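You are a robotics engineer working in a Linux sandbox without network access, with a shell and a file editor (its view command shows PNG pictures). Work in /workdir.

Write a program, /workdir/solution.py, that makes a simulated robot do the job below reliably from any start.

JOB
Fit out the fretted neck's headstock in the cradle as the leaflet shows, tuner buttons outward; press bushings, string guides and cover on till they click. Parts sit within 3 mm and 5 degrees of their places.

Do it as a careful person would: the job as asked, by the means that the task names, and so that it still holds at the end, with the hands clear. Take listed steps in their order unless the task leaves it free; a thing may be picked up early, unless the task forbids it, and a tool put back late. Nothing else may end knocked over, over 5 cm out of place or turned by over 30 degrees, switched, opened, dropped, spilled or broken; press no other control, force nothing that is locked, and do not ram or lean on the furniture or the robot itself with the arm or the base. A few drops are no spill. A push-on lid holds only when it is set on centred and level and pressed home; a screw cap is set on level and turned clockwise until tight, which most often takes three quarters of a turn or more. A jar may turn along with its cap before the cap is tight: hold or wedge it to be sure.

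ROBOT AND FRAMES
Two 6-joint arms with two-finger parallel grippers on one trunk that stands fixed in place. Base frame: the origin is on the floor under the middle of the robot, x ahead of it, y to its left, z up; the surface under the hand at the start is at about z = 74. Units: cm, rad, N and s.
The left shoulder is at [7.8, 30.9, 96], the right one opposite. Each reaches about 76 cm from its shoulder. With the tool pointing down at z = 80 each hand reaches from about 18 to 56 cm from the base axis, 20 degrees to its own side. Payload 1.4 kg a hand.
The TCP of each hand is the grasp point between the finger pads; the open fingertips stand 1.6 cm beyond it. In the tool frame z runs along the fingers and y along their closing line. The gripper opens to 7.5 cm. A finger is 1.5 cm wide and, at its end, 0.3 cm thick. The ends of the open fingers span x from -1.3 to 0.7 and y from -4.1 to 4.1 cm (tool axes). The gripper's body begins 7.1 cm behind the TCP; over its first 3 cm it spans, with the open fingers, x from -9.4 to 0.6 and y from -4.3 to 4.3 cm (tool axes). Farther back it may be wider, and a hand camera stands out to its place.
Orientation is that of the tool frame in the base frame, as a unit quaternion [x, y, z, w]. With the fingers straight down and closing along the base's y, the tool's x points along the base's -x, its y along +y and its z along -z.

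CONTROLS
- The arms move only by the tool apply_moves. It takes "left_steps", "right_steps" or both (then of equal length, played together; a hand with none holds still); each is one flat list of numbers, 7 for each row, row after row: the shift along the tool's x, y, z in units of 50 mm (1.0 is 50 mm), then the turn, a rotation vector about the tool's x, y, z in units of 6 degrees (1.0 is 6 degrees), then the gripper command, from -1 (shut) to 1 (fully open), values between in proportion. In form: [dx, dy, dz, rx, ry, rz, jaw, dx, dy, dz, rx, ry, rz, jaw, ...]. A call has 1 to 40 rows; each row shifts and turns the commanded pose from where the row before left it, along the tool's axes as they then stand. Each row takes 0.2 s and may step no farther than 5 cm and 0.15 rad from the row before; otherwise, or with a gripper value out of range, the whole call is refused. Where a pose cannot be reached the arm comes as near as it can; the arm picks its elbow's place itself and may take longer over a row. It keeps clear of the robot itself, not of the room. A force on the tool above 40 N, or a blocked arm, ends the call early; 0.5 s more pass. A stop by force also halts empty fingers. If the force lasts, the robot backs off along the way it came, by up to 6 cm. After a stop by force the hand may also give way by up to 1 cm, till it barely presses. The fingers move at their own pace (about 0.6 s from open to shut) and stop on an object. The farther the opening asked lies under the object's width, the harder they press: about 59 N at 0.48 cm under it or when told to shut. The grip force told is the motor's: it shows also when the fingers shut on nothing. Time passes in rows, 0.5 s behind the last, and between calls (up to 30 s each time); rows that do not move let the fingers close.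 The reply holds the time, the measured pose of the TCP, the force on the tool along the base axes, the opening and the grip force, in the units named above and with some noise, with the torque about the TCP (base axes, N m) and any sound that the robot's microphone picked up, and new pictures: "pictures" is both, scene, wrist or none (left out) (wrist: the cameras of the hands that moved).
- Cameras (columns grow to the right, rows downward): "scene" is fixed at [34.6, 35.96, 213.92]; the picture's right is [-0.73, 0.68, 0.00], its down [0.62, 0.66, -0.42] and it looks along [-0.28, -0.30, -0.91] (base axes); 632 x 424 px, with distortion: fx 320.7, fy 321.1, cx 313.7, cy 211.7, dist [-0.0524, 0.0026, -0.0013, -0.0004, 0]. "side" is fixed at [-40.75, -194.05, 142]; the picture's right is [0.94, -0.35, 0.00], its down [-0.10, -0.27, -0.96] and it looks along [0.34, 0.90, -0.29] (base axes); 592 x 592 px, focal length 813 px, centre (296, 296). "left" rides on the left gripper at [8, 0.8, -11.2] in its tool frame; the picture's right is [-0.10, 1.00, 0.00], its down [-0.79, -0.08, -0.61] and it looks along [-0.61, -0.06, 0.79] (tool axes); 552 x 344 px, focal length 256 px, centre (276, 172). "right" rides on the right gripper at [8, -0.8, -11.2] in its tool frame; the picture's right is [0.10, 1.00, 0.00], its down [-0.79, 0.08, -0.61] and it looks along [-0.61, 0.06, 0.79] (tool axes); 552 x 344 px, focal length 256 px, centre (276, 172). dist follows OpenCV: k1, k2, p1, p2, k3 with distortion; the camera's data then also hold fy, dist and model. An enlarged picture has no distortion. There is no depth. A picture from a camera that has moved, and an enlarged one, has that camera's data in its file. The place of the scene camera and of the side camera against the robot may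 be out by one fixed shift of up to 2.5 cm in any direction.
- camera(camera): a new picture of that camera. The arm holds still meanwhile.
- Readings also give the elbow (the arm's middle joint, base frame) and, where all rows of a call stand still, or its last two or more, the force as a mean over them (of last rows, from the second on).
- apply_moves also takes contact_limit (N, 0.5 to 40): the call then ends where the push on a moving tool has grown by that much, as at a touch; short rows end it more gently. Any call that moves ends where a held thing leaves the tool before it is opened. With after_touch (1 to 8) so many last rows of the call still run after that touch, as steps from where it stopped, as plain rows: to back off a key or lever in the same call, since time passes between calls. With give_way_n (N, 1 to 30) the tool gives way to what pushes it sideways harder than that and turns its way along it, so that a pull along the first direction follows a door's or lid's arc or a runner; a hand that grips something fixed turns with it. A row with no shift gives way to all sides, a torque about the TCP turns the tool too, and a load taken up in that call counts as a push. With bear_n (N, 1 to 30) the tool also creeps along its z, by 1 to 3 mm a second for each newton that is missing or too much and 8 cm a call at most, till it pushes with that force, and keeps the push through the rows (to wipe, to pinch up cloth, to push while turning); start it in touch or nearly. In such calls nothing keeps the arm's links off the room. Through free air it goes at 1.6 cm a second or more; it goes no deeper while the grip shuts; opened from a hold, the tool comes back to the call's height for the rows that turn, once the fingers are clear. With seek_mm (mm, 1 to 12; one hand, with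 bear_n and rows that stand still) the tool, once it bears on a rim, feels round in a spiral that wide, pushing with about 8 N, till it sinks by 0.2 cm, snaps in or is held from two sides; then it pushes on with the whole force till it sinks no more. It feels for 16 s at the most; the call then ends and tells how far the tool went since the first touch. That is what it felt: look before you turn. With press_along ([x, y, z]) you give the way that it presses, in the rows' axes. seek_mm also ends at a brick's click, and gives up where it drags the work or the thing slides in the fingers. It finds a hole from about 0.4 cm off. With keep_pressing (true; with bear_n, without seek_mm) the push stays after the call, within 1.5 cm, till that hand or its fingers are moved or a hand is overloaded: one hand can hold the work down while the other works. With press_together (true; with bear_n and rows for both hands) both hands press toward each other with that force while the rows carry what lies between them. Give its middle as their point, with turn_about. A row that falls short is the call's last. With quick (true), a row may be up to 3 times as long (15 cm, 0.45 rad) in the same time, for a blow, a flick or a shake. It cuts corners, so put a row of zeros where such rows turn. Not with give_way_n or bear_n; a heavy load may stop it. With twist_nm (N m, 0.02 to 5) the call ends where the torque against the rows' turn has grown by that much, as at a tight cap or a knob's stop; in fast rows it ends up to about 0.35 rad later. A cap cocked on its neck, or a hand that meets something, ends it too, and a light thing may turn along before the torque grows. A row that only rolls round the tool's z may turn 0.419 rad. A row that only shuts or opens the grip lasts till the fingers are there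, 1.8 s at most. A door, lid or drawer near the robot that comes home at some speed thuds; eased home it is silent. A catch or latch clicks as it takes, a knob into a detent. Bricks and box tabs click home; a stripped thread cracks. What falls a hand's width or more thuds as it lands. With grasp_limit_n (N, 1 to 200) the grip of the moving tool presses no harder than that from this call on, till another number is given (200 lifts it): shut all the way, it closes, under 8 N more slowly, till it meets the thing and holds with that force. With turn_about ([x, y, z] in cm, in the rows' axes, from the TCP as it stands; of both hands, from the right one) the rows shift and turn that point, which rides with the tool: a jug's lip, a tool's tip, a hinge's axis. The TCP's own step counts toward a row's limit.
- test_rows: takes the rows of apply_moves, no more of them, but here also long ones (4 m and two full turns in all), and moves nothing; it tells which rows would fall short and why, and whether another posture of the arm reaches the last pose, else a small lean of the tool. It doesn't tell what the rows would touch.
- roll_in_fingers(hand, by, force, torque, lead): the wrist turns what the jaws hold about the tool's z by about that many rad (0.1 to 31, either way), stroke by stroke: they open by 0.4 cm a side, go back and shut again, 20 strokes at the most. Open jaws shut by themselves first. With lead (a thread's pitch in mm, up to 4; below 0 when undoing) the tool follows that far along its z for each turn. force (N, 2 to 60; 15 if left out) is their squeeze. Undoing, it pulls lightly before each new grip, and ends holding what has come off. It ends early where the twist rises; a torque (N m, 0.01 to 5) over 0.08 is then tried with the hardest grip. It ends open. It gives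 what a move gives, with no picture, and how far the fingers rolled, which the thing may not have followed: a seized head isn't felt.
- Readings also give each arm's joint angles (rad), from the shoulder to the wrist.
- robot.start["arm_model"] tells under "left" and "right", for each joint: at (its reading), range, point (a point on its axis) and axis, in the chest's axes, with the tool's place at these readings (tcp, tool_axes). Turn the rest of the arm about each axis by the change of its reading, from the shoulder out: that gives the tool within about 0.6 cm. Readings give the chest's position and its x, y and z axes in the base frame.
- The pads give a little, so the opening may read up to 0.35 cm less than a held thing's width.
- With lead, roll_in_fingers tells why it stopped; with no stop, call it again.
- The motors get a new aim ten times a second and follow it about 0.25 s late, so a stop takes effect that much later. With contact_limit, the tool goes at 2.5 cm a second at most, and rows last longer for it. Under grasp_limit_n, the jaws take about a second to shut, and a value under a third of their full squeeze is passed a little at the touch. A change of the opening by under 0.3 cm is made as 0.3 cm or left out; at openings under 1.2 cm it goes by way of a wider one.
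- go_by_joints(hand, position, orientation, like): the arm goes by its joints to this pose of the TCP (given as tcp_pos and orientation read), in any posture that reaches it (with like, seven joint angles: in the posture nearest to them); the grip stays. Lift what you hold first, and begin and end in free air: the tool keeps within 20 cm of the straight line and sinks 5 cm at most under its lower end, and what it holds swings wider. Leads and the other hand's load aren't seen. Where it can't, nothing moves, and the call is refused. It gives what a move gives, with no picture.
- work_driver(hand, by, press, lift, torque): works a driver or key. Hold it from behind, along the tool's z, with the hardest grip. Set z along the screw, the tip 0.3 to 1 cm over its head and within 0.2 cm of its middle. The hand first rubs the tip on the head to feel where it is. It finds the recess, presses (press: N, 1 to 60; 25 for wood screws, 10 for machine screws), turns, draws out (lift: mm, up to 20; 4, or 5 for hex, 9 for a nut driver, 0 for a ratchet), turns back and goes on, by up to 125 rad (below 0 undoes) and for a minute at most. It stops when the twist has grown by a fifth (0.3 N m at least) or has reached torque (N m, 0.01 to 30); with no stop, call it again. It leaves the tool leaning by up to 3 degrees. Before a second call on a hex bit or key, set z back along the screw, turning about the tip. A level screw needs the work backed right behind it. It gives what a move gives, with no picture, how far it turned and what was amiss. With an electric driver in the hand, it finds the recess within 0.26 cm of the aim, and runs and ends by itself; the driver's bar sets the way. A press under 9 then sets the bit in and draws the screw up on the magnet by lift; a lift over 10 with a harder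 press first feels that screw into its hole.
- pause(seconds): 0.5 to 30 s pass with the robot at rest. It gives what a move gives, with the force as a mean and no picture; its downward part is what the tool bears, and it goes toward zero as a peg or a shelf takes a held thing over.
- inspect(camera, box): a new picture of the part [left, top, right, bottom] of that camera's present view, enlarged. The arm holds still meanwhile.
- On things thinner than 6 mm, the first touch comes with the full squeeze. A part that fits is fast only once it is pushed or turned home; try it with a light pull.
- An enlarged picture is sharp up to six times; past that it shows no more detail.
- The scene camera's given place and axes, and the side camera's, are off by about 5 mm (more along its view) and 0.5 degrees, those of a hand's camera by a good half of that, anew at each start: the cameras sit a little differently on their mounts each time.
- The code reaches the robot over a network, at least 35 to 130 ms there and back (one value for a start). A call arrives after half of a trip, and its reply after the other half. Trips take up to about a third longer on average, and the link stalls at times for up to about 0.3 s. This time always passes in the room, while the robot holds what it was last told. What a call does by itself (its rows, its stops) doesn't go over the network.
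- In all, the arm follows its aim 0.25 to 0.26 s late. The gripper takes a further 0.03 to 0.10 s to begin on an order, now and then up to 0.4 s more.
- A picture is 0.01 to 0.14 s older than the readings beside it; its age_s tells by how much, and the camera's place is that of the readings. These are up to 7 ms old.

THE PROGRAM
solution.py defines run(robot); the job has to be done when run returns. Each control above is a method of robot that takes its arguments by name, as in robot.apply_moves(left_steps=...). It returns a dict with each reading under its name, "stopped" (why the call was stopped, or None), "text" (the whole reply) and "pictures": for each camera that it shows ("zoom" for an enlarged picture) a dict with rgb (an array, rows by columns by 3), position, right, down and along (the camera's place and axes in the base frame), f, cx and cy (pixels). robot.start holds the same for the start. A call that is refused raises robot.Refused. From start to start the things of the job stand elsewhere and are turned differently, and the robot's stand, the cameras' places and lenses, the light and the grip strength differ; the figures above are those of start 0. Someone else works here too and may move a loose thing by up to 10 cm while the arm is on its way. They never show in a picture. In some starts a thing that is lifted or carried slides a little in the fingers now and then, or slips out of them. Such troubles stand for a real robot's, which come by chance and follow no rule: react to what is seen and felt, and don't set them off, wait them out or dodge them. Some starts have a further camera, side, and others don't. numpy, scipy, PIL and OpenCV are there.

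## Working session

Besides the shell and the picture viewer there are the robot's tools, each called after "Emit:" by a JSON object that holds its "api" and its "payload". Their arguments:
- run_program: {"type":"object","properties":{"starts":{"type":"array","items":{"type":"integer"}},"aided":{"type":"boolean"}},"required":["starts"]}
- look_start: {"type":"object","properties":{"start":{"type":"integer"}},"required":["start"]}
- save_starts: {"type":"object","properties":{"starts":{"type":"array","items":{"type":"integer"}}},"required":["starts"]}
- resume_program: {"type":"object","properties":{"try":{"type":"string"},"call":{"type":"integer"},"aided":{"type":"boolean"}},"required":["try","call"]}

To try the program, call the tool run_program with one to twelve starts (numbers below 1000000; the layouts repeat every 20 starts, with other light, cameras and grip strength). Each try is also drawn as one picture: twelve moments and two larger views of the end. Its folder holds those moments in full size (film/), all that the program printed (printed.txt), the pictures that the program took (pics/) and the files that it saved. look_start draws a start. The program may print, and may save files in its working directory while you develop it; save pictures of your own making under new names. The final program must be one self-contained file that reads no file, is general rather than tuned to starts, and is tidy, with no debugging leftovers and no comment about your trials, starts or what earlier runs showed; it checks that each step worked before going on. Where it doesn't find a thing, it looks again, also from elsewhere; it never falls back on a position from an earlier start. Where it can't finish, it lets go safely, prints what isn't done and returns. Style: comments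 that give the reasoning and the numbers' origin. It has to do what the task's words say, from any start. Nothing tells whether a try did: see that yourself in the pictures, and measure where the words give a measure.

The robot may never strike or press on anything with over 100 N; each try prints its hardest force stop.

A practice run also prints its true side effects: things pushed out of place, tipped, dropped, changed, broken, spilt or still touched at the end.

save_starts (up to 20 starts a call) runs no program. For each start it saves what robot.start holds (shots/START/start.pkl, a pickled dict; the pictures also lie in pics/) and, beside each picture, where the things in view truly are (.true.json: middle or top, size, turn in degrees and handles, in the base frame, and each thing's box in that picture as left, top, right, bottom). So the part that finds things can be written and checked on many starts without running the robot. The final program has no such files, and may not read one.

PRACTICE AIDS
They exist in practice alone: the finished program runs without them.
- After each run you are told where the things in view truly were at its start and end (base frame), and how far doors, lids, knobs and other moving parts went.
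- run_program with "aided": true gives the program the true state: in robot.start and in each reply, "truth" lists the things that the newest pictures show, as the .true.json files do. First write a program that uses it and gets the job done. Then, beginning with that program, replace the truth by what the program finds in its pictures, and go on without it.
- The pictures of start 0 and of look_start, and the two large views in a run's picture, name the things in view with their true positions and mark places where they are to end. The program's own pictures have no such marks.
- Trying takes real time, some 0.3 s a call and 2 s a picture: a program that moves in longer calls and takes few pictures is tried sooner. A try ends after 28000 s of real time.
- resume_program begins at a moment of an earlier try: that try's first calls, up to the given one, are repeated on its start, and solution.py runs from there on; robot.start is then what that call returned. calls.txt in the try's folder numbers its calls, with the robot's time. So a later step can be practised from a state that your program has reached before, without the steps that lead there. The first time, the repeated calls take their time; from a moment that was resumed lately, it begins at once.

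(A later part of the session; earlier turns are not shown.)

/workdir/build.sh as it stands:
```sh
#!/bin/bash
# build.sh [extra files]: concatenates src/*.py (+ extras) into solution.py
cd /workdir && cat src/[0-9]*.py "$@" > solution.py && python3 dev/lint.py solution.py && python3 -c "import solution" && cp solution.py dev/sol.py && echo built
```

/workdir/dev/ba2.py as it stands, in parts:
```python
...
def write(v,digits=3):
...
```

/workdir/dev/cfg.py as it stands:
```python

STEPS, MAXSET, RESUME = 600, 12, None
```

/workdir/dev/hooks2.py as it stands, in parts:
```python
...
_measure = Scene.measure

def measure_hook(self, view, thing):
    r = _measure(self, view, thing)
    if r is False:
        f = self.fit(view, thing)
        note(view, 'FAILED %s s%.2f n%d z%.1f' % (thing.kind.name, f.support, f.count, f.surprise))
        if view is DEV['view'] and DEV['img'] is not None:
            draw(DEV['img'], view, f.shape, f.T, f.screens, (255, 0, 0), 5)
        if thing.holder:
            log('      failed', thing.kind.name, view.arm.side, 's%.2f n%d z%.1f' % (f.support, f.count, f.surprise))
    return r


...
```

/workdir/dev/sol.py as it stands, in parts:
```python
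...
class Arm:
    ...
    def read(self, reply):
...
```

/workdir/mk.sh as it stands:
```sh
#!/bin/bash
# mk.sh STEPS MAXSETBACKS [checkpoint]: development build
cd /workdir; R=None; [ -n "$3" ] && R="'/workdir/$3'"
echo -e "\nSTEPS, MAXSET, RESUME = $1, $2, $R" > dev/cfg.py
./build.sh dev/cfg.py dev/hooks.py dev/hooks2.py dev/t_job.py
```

```bash
cd /workdir && python3 - <<'E'
p='dev/hooks2.py'
s=open(p).read()
s=s.replace("def measure_hook(self, view, thing):\n    r = _measure(self, view, thing)","def measure_hook(self, view, thing, least=None):\n    r = _measure(self, view, thing, least)")
open(p,'w').write(s)
E
grep -n "def measure" -A14 src/5_scene.py src/6_evidence.py; ./mk.sh 600 12; cat dev/hooks2.py; cat dev/hooks.py; cat dev/t_job.py
```

```text
src/5_scene.py:288:    def measure(self, view, thing, least=None):
src/5_scene.py-289-        """Updates the filter from a thing's edges.  None if it is out of view, else whether it was there."""
src/5_scene.py-290-        fit, held = self.fit(view, thing), thing.holder in self.arms
src/5_scene.py-291-        if fit.count < (12 if held else 20):
src/5_scene.py-292-            return None
src/5_scene.py-293-        least = least or thing.kind.support * (0.8 if held else 1)            # the fingers shade their load
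src/5_scene.py-294-        if fit.support < least or fit.surprise > 6:
src/5_scene.py-295-            return False
src/5_scene.py-296-        self.accept(view, thing, fit)
src/5_scene.py-297-        return True
src/5_scene.py-298-
src/5_scene.py-299-    def anchor(self, view, base):
src/5_scene.py-300-        """Measures the cradle, or the neck in it.  If it isn't there, the arm has been jolted or the cradle pushed."""
src/5_scene.py-301-        if self.measure(view, base) is False:
src/5_scene.py-302-            view.arm.arrive(view.arm.q, jolt=1.0)
built


# ======================================================================= handling hooks
def wrap(cls, name, before=None, after=None):
    inner = getattr(cls, name)

    def outer(self, *a, **k):
        if before:
            before(self, *a, **k)
        r = inner(self, *a, **k)
        if after:
            after(r, self, *a, **k)
        return r
    setattr(cls, name, outer)


def tool_text(T):
    return '%s lean%.0f' % (T[:3, 3].round(2), np.arccos(-T[2, 2]) / DEG)


def miss_text(seat, part):
    T = inv(seat.pose) @ part.pose
    s, h, t, u = seat.miss(part)
    A = adjoint(inv(part.pose)) @ (part.sensitivity() - seat.base.sensitivity())
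    sd = np.sqrt(np.diag(A @ part.belief.P @ A.T))
    return 'xy %s h %.3f tilt %.1f turn %.1f sd %s' % ((seat.pose[:3, :3] @ T[:3, 3])[:2].round(3), h, t / DEG, u / DEG, (sd * [1, 1, 1, 57, 57, 57]).round(3))


def truth_near(point, name=None):
    t = DEV.get('reply', {}).get('truth')
    t = t['things'] if isinstance(t, dict) else (t or [])
    t = [x for x in t if name is None or name in x['name']]
    if not t:
        return ''
    x = min(t, key=lambda x: norm(np.array(x['centre']) - point))
    return 'TRUTH %s %s yaw %s tilt %s' % (x['name'], x['centre'], x.get('yaw'), x.get('tilt'))


wrap(Planner, 'plan', after=lambda w, s, *a: log('PLAN', w.part.kind.name, w.part.place.round(1), w.arm.side, 'cost %.1f hold %d yaw %.0f pitch %.0f open %.1f' % (
    w.cost, w.part.kind.holds.index(w.hold) if w.hold in w.part.kind.holds else -1, w.yaw / DEG, w.pitch / DEG, w.opening), 'seat' if w.goal[0] else 'STOPOVER', w.goal[1][:3, 3].round(1)))
wrap(Survey, 'confirm', after=lambda r, s, arm, part, closely=False: log('  confirm', part.place.round(2), 'in tool', apply(inv(arm.tool), part.place).round(2), truth_near(part.place)))
wrap(Arm, 'grip', after=lambda r, s, o, **k: log('  grip', s.side, '%.2f -> %.2f' % (o, s.width)))
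wrap(Hands, 'check_held', after=lambda r, s, arm, views=(): not views and log('  held', apply(arm.held.T, arm.held.hold.point).round(2), 'tilt %.1f' % (angle(arm.held.pose[:3, 2], UP) / DEG)))
wrap(Hands, 'observe', after=lambda r, s, w, seat: log('  observe' if r else '  observe ONE-EYED', miss_text(seat, w.held), truth_near(w.held.place)))
wrap(Survey, 'sound', after=lambda r, s, seat, part, views: log('  sound', seat.kind.name, seat.T[:2, 3].round(1), '%.2f' % r, miss_text(seat, part), truth_near(part.place)))
wrap(Job, 'review', before=lambda s, kind: log('REVIEW', kind and kind.name), after=lambda r, s, kind: log('  seats', ''.join('D' if x.done else 'w' if x.part else '-' for x in s.seats)))
wrap(Survey, 'follow_up', after=lambda r, s, t: log('  follow_up', t.kind.name, t.pose[:3, 3].round(2)))
wrap(Halt, '__init__', before=lambda s, *a: log('HALT', *a))
_measure = Scene.measure


def measure_hook(self, view, thing, least=None):
    r = _measure(self, view, thing, least)
    if r is False:
        f = self.fit(view, thing)
        note(view, 'FAILED %s s%.2f n%d z%.1f' % (thing.kind.name, f.support, f.count, f.surprise))
        if view is DEV['view'] and DEV['img'] is not None:
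            draw(DEV['img'], view, f.shape, f.T, f.screens, (255, 0, 0), 5)
        if thing.holder:
            log('      failed', thing.kind.name, view.arm.side, 's%.2f n%d z%.1f' % (f.support, f.count, f.surprise))
    return r


Scene.measure = measure_hook
wrap(Hands, 'watch', after=lambda r, s, w, *a, **k: log('  watch from', s.scene.other(w).camera[:3, 3].round(1), 'worker eye', w.camera[:3, 3].round(1), tool_text(w.tool)))
wrap(Hands, 'let_go', before=lambda s, arm, base=None: log('  let go'))
wrap(Hands, 'press', before=lambda s, seat, f: log('PRESS', seat.kind.name), after=lambda r, s, seat, f: log('  pressed', r.side, seat.clicked))
wrap(Hands, 'insert', before=lambda s, arm, seat, goal: log('INSERT', seat.kind.name, seat.T[:3, 3].round(1)))
wrap(Job, 'check', after=lambda r, s, seat: log('CHECK', seat.kind.name, 'done' if seat.done else 'not yet'))
wrap(Hands, 'follow_slide', before=lambda s, part, views: DEV.update(T=part.T), after=lambda r, s, part, views: part.T is not DEV['T'] and log('  SLIDE', (untwist(part.T @ inv(DEV['T'])) * [1, 1, 1, 57, 57, 57]).round(2), 'support %.2f' % s.scene.support(views, part)))
wrap(Arm, 'rejoin', before=lambda s: log('    rejoin', s.side, 'centre', (s.centre * 1000).round(), 'lag', ((s.aim - s.q) * 1000).round()), after=lambda r, s: s.lost and log('    REFUSED rejoin'))
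wrap(Job, 'recover', before=lambda s, kind: log('RECOVER', s.doubts))
wrap(Setback, '__init__', before=lambda s, *a: log('SETBACK', *a))


def q_before(s, *a, **k):
    DEV['q'], DEV['tool'], DEV['c0'] = s.q.copy(), s.tool.copy(), DEV['calls']


def moved(s):
    return 'got %s tcp %s in %d' % (((s.q - DEV['q']) * 1000).round(1), (s.tool[:3, 3] - DEV['tool'][:3, 3]).round(3), DEV['calls'] - DEV['c0'])


def creep_before(s, wanted, *a):
    q_before(s)
    DEV['want'] = wanted()


wrap(Arm, 'creep', creep_before, lambda r, s, wanted, *a: r and log('    creep', (DEV['want'] * 1000).round(1), moved(s), 'left', (wanted() * 1000).round(1)))
wrap(Arm, 'push', q_before, lambda r, s, change, force, point, wiggle=0: log('    push', force, wiggle, (change * 1000).round(1), moved(s)))
wrap(Arm, 'bear', q_before, lambda r, s, force, point: log('    bear', force, moved(s), 'F', s.reply[s.side + '_contact_force'], 'clicks', s.clicks))
wrap(Arm, 'move', q_before, lambda r, s, T, *a, **k: log('    move', s.side, tool_text(T), 'miss', (s.tool[:3, 3] - T[:3, 3]).round(2), 'in', DEV['calls'] - DEV['c0']))


_pressing = Planner.pressing


def pressing_hook(self, part, point, *a):
    DEV['top'] = point - part.pose[:3, 3], part
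    return _pressing(self, part, point, *a)


Planner.pressing = pressing_hook
wrap(Arm, 'bear', before=lambda s, force, point: log('    off', (apply(s.tool, point) - DEV['top'][1].pose[:3, 3] - DEV['top'][0]).round(2)))


def checkpoint(job, *a):
    flush_overlay()
    if os.path.isdir('snap'):
        os.makedirs('ck', exist_ok=True)
        dump(job, 'ck/%04d.pkl' % DEV['calls'])
        log('CHECKPOINT', DEV['calls'], 'time', DEV.get('reply', {}).get('time_s'))


wrap(Job, 'advance', before=checkpoint)


# ---- test only: in starts from 1000 on, my own fingers open in mid-carry, to exercise the recovery
START = int(os.getcwd().split('start')[-1]) if re.search(r'start\d+$', os.getcwd()) else 0
if START >= 1000:
    _rng, _follow = np.random.default_rng(START), Arm.follow

    def follow_drop(self, path, pace=1.0, free=True):
        small = START < 2000 and self.held and self.held.kind is not NECK and DEV.get('drops', 0) < 5 and len(path) > 3 and pace == 0.7 and free and _rng.random() < 0.12
        large = START >= 2000 and self.held and self.held.kind is NECK and DEV.get('drops', 0) < 1 and len(path) > 2 and pace == 0.3 and free and (len(path) > 4 or _rng.random() < 0.3)
        if small or large:
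            DEV['drops'] = DEV.get('drops', 0) + 1
            _follow(self, path[:_rng.integers(2, len(path) + 1)], pace, free)
            log('DROP', self.held.kind.name, self.held.place.round(1))
            self.grip(self.width + 0.8)
            self.grip(0)
            raise Halt('the held thing left the tool')
        return _follow(self, path, pace, free)
    Arm.follow = follow_drop

if START >= 2000:
    def _stop(job, kind, seats):
        if kind is BUSHING:
            raise StopIteration
    wrap(Job, 'advance', before=_stop)


# ======================================================================= development hooks
import os, pickle, time, io, sys
SHARED = {k: v for k, v in list(globals().items()) if isinstance(v, (Shape, Kind))}
SHARED.update({k + '.shape': v.shape for k, v in list(SHARED.items()) if isinstance(v, Kind)})
DEV = dict(calls=0, pics=0, truth={}, t0=time.process_time(), view=None, img=None, robot=None)


class _P(pickle.Pickler):
    def persistent_id(self, o):
        if isinstance(o, (Shape, Kind)):
            for k, v in SHARED.items():
                if v is o:
                    return k
        if type(o).__name__ in ('Recorder', 'FakeRobot'):
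            return 'robot'
        if isinstance(o, type) and o.__module__ == __name__:
            return 'class:' + o.__name__
        if isinstance(o, View):
            return 'none'


class _U(pickle.Unpickler):
    def persistent_load(self, k):
        if k == 'none':
            return None
        if k.startswith('class:'):
            return globals()[k[6:]]
        return DEV['robot'] if k == 'robot' else SHARED[k]


def dump(o, name):
    with open(name, 'wb') as f:
        _P(f).dump(o)


def load(name):
    with open(name, 'rb') as f:
        return _U(f).load()


def log(*a):
    print('[c%d p%d cpu%.0f]' % (DEV['calls'], DEV['pics'], time.process_time() - DEV['t0']), *a, flush=True, file=DEV.get('file') or sys.stdout)


class Recorder:
    def __init__(self, robot):
        self._r, self.start, self.Refused = robot, robot.start, robot.Refused
        DEV['robot'] = self
        os.makedirs('snap', exist_ok=True)
        os.makedirs('ov', exist_ok=True)
        self._f = open('replies.pkl', 'wb')
        DEV['file'] = open('log.txt', 'w')
        np.set_printoptions(precision=3, suppress=True, linewidth=170)

    def __getattr__(self, name):
        def call(**kw):
            r = getattr(self._r, name)(**kw)
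            DEV['calls'] += 1
            DEV['reply'] = r
            pickle.dump((DEV['calls'], name, kw, {k: v for k, v in r.items() if k != 'pictures'}), self._f)
            self._f.flush()
            if r.get('stopped'):
                log('STOPPED', r['stopped'])
            if name != 'test_rows':
                odd = [l for l in r['text'].split('\n') if not l.startswith(('left_', 'right_', 'chest', 'time_s')) and 'joints allow' not in l and 'of its own' not in l and l.strip()]
                if odd:
                    log('TEXT', ' / '.join(odd)[:300])
            return r
        return call


def draw(img, view, shape, T, screens=(), colour=(255, 0, 255), step=3.0):
    P, N = view.edges(shape, T, screens, step)
    k = img.shape[1] / view.size[0]
    for u in (view.project(apply(T, P)) + 0.5) * k - 0.5:
        cv2.circle(img, tuple(int(round(c * 16)) for c in u), 8, colour, -1, cv2.LINE_AA, 4)


def canvas(view, k=2):
    return cv2.resize(np.clip(view.rgb, 0, 255).astype(np.uint8), None, fx=k, fy=k, interpolation=cv2.INTER_CUBIC)


def flush_overlay():
    if DEV['img'] is not None and os.path.isdir('ov'):
        cv2.imwrite('ov/%03d.jpg' % DEV['pics'], DEV['img'][..., ::-1], [1, 88])
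    DEV['img'] = None


_picture, _accept = Scene.picture, Scene.accept


def picture_hook(self, arm, *a, **k):
    flush_overlay()
    view = _picture(self, arm, *a, **k)
    DEV['pics'] += 1
    r = DEV.get('reply', {})
    if 'pictures' in r and os.path.isdir('snap'):
        pic = list(r['pictures'].values())[0]
        dump(dict(scene=self, arm=arm, picture=pic, truth=r.get('truth'), call=DEV['calls']), 'snap/%03d.pkl' % DEV['pics'])
    DEV['view'], DEV['img'], DEV['line'] = view, canvas(view), 0
    return view


def note(view, text):
    if view is DEV['view'] and DEV['img'] is not None:
        DEV['line'] += 1
        cv2.putText(DEV['img'], text, (4, 18 * DEV['line']), 0, 0.55, (255, 255, 0), 1, cv2.LINE_AA)


def accept_hook(self, view, thing, fit):
    if view is DEV['view'] and DEV['img'] is not None:
        draw(DEV['img'], view, fit.shape, fit.T, fit.screens, step=5)
        name = thing.kind.name if hasattr(thing, 'kind') else 'fingers'
        note(view, '%s s%.2f n%d z%.1f' % (name, fit.support, fit.count, fit.surprise))
    return _accept(self, view, thing, fit)


Scene.picture, Scene.accept = picture_hook, accept_hook


_take_in, _identify = Survey.take_in, Evidence.identify


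def identify_hook(self, point, *a):
    r = _identify(self, point, *a)
    DEV['found'] = r
    return r


def take_in_hook(self, view, point):
    part = _take_in(self, view, point)
    r = DEV['found']
    text = 'nothing' if not r else '%s w%.1f s%.2f tilt%.0f lev%d shown%.2f' % (r[1].name, r[0], r[3].support, np.arccos((view.arm.camera @ r[3].T)[2, 2]) / DEG, r[4], self.scene.shown(view, r[1].shape, r[2], part))
    log('take_in', point.round(1), 'TAKEN' if part else 'refused', text)
    note(view, text)
    if r and not part and DEV['img'] is not None:
        draw(DEV['img'], view, r[3].shape, r[3].T, r[3].screens, (255, 0, 0), 5)
    return part


Survey.take_in, Evidence.identify = take_in_hook, identify_hook


def report(S):
    for t in S.things:
        log(t.kind.name, t.pose[:3, 3], 'yaw %.1f tilt %.1f' % (bearing(t.pose[:, 0]) / DEG, np.arccos(min(t.pose[2, 2], 1)) / DEG), 'sd', np.sqrt(np.diag(S.belief.P)[t.slot]) * [1, 1, 1, 57, 57, 57])
    for a in S.arms:
        log(a.side, 'zero', a.errors[a.ZERO] / DEG, 'mount', a.errors[a.MOUNT] * [1, 1, 1, 57, 57, 57])


def run(robot):
    import traceback
    robot = Recorder(robot)
    job = None
    try:
        if RESUME:
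            job = load(RESUME)
            DEV['calls'] = int(RESUME[-8:-4])
        else:
            job = Job(robot)
        job.work()
        checkpoint(job)
        job.leave()
    except StopIteration:
        print('stopped by limit', collections.Counter(s.kind.name for s in job.seats if not s.done))
    except Exception:
        print(traceback.format_exc()[-1500:])
    flush_overlay()
    print(DEV['calls'], DEV['pics'])


def _limit(*a, **k):
    DEV['setbacks'] = DEV.get('setbacks', 0) + 1
    if DEV['setbacks'] > MAXSET or DEV['pics'] > STEPS:
        raise StopIteration


wrap(Job, 'recover', before=_limit)
wrap(Job, 'prepare', after=lambda r, job: report(job.scene))


def _limit2(*a, **k):
    if DEV['pics'] > STEPS:
        raise StopIteration


wrap(Job, 'advance', before=_limit2)
```

```bash
cd /workdir/dev && sed -n 1,60p mock.py && (timeout 500 python3 mock.py 3 2>&1 | tail -5)
```

```text
"""Flow test: perfect arms, no pictures."""
import sys; sys.path.insert(0,'/workdir'); sys.path.insert(0,'/workdir/dev')
from data import *
import sol, traceback
np.set_printoptions(precision=3, suppress=True, linewidth=170)
class Refused(Exception): pass
class FakeRobot:
    Refused=Refused
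    def __init__(s,st): s.start=st; s.state={k:v for k,v in st.items() if k.startswith(('left_','right_'))}; s.rows=0
    def test_rows(s,**k): DEV['calls']+=1; return dict(text='ok')
    def apply_moves(s,pictures=None,**k):
        DEV['calls']+=1
        for arm in s.scene.arms:
            rows=k.get(arm.side+'_steps')
            if rows is None: continue
            rows=np.reshape(rows,(-1,7)); s.rows+=len(rows)+2.5
            assert len(rows)<=40 and norm(rows[:,:3],axis=1).max()<=1 and norm(rows[:,3:6],axis=1).max()*6*DEG<=0.15 and abs(rows[:,6]).max()<=1
            T=arm.command; q=np.array(s.state[arm.side+'_joint angles'])[arm.kin.MOVING]; aim=arm.aim
            for r in rows:
                T=T@twist(np.r_[r[:3]*5,r[3:6]*6*DEG]); aim=arm.kin.refine(T,aim)
                a=aim-arm.bias(aim)
                q=np.clip(q,a-arm.FRICTION,a+arm.FRICTION)
            if s.block: q=s.block(arm,q)
            T=arm.kin.forward(q); full=np.zeros(7); full[arm.kin.MOVING]=q
            w=(rows[-1,6]+1)*3.75
            if w<0.05 and s.width: w=s.width
            s.state.update({arm.side+'_joint angles':full,arm.side+'_tcp_pos':T[:3,3],arm.side+'_orientation':Rotation.from_matrix(T[:3,:3]).as_quat(),arm.side+'_width':w})
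        return dict(s.state,stopped=None,text='heard: snap' if s.block else '')
    block=None; width=0
def picture(self,arm,point,radius):
    DEV['pics']+=1; DEV['calls']+=1
    v=View(dict(rgb=np.zeros((344,552,3)),f=256,cx=276,cy=172)); v.arm=arm
    X=apply(inv(arm.camera),point); u=v.project(X)
    if not v.inside(u): log('!!! point out of view',arm.side,u)
    return v
Scene.picture=picture
Scene.measure=lambda s,v,t: True
Scene.accept=None
def sound(s,seat,part,views):
    if not seat.part: return 0
    part.put(raised(seat.T,0.12*(seat.clicks and not seat.clicked)),np.eye(6)*1e-4,seat.base); return 0.7
Survey.sound=sound
Survey.follow_up=lambda *a:None
Survey.scan=lambda s,*a: None
sol.Evidence=type('E',(),dict(__init__=lambda *a:None,identify=lambda *a:None))
_pick=Hands.pick
def pick(self,way):
    R.width=way.hold.width-0.2
    try: return _pick(self,way)
    finally: pass
Hands.pick=pick
_lg=Hands.let_go
def let_go(self,arm,base=None):
    R.width=0; return _lg(self,arm,base)
Hands.let_go=let_go
_bear=Arm.bear
def bear(self,*a):
    q0=self.q; R.block=lambda arm,q:q0
    _bear(self,*a); R.block=None
Arm.bear=bear
[c966 p366 cpu74] CHECK nut done
[c966 p366 cpu74] REVIEW nut
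[c972 p368 cpu74]   seats DDDDDDDDDDDDDDDDD
All parts are fitted.
[c978 p368 cpu74] END 3 robot time 1155
```

```bash
cd /workdir && ./mk.sh 5 12
```

```text
built
```

Emit:
{"api": "run_program", "payload": {"starts": [2001], "aided": true}}

```text
start 2001: the program ran to its end; ended at 144 s after 126 calls; force stops 0; side effects: none; picture: runs/028_start2001/film.png
truly, at the start (base frame, cm): fretted neck middle [44.5, -25.0, 75.3], turned -89.0 degrees; machine head middle [39.0, 12.1, 75.9], turned -12.0 degrees; machine head middle [56.6, 35.7, 75.9], turned 48.0 degrees; machine head middle [36.0, -2.6, 75.9], turned -26.0 degrees; machine head middle [65.0, 35.6, 75.9], turned 130.0 degrees; machine head middle [43.5, 24.7, 75.9], turned 116.0 degrees; machine head middle [45.7, 31.4, 75.9], turned 167.0 degrees; slotted bone nut middle [61.3, 23.8, 76.0], turned -144.0 degrees; tuner bushing middle [37.4, 27.5, 74.6], turned -29.0 degrees; tuner bushing middle [40.8, 17.4, 74.6], turned -146.0 degrees; tuner bushing middle [46.4, 37.1, 74.6], turned -39.0 degrees; tuner bushing middle [57.6, 22.4, 76.0], turned -169.0 degrees; tuner bushing middle [34.9, 15.4, 74.6], turned -48.0 degrees; tuner bushing middle [44.5, 16.8, 74.6], turned -145.0 degrees; string guide middle [38.4, 21.2, 74.6], turned 159.0 degrees; string guide middle [35.8, 3.8, 74.6], turned -150.0 degrees
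truly, at the end (base frame, cm): fretted neck middle [44.5, -25.0, 75.3], turned -89.0 degrees; machine head middle [39.0, 12.1, 75.9], turned -12.0 degrees; machine head middle [56.6, 35.7, 75.9], turned 48.0 degrees; machine head middle [36.0, -2.6, 75.9], turned -26.0 degrees; machine head middle [65.0, 35.6, 75.9], turned 130.0 degrees; machine head middle [43.5, 24.7, 75.9], turned 116.0 degrees; machine head middle [45.7, 31.4, 75.9], turned 167.0 degrees; slotted bone nut middle [61.3, 23.8, 76.0], turned -144.0 degrees; tuner bushing middle [37.4, 27.5, 74.6], turned -29.0 degrees; tuner bushing middle [40.8, 17.4, 74.6], turned -146.0 degrees; tuner bushing middle [46.4, 37.1, 74.6], turned -39.0 degrees; tuner bushing middle [57.6, 22.4, 76.0], turned -169.0 degrees; tuner bushing middle [34.9, 15.4, 74.6], turned -48.0 degrees; tuner bushing middle [44.5, 16.8, 74.6], turned -145.0 degrees; string guide middle [38.4, 21.2, 74.6], turned 159.0 degrees; string guide middle [35.8, 3.8, 74.6], turned -150.0 degrees
stopped by limit Counter({'machine head': 6, 'bushing': 6, 'string guide': 2, 'neck': 1, 'cover': 1, 'nut': 1})
126 60
```

```bash
cd /workdir && ./mk.sh 600 12
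```

```text
built
```

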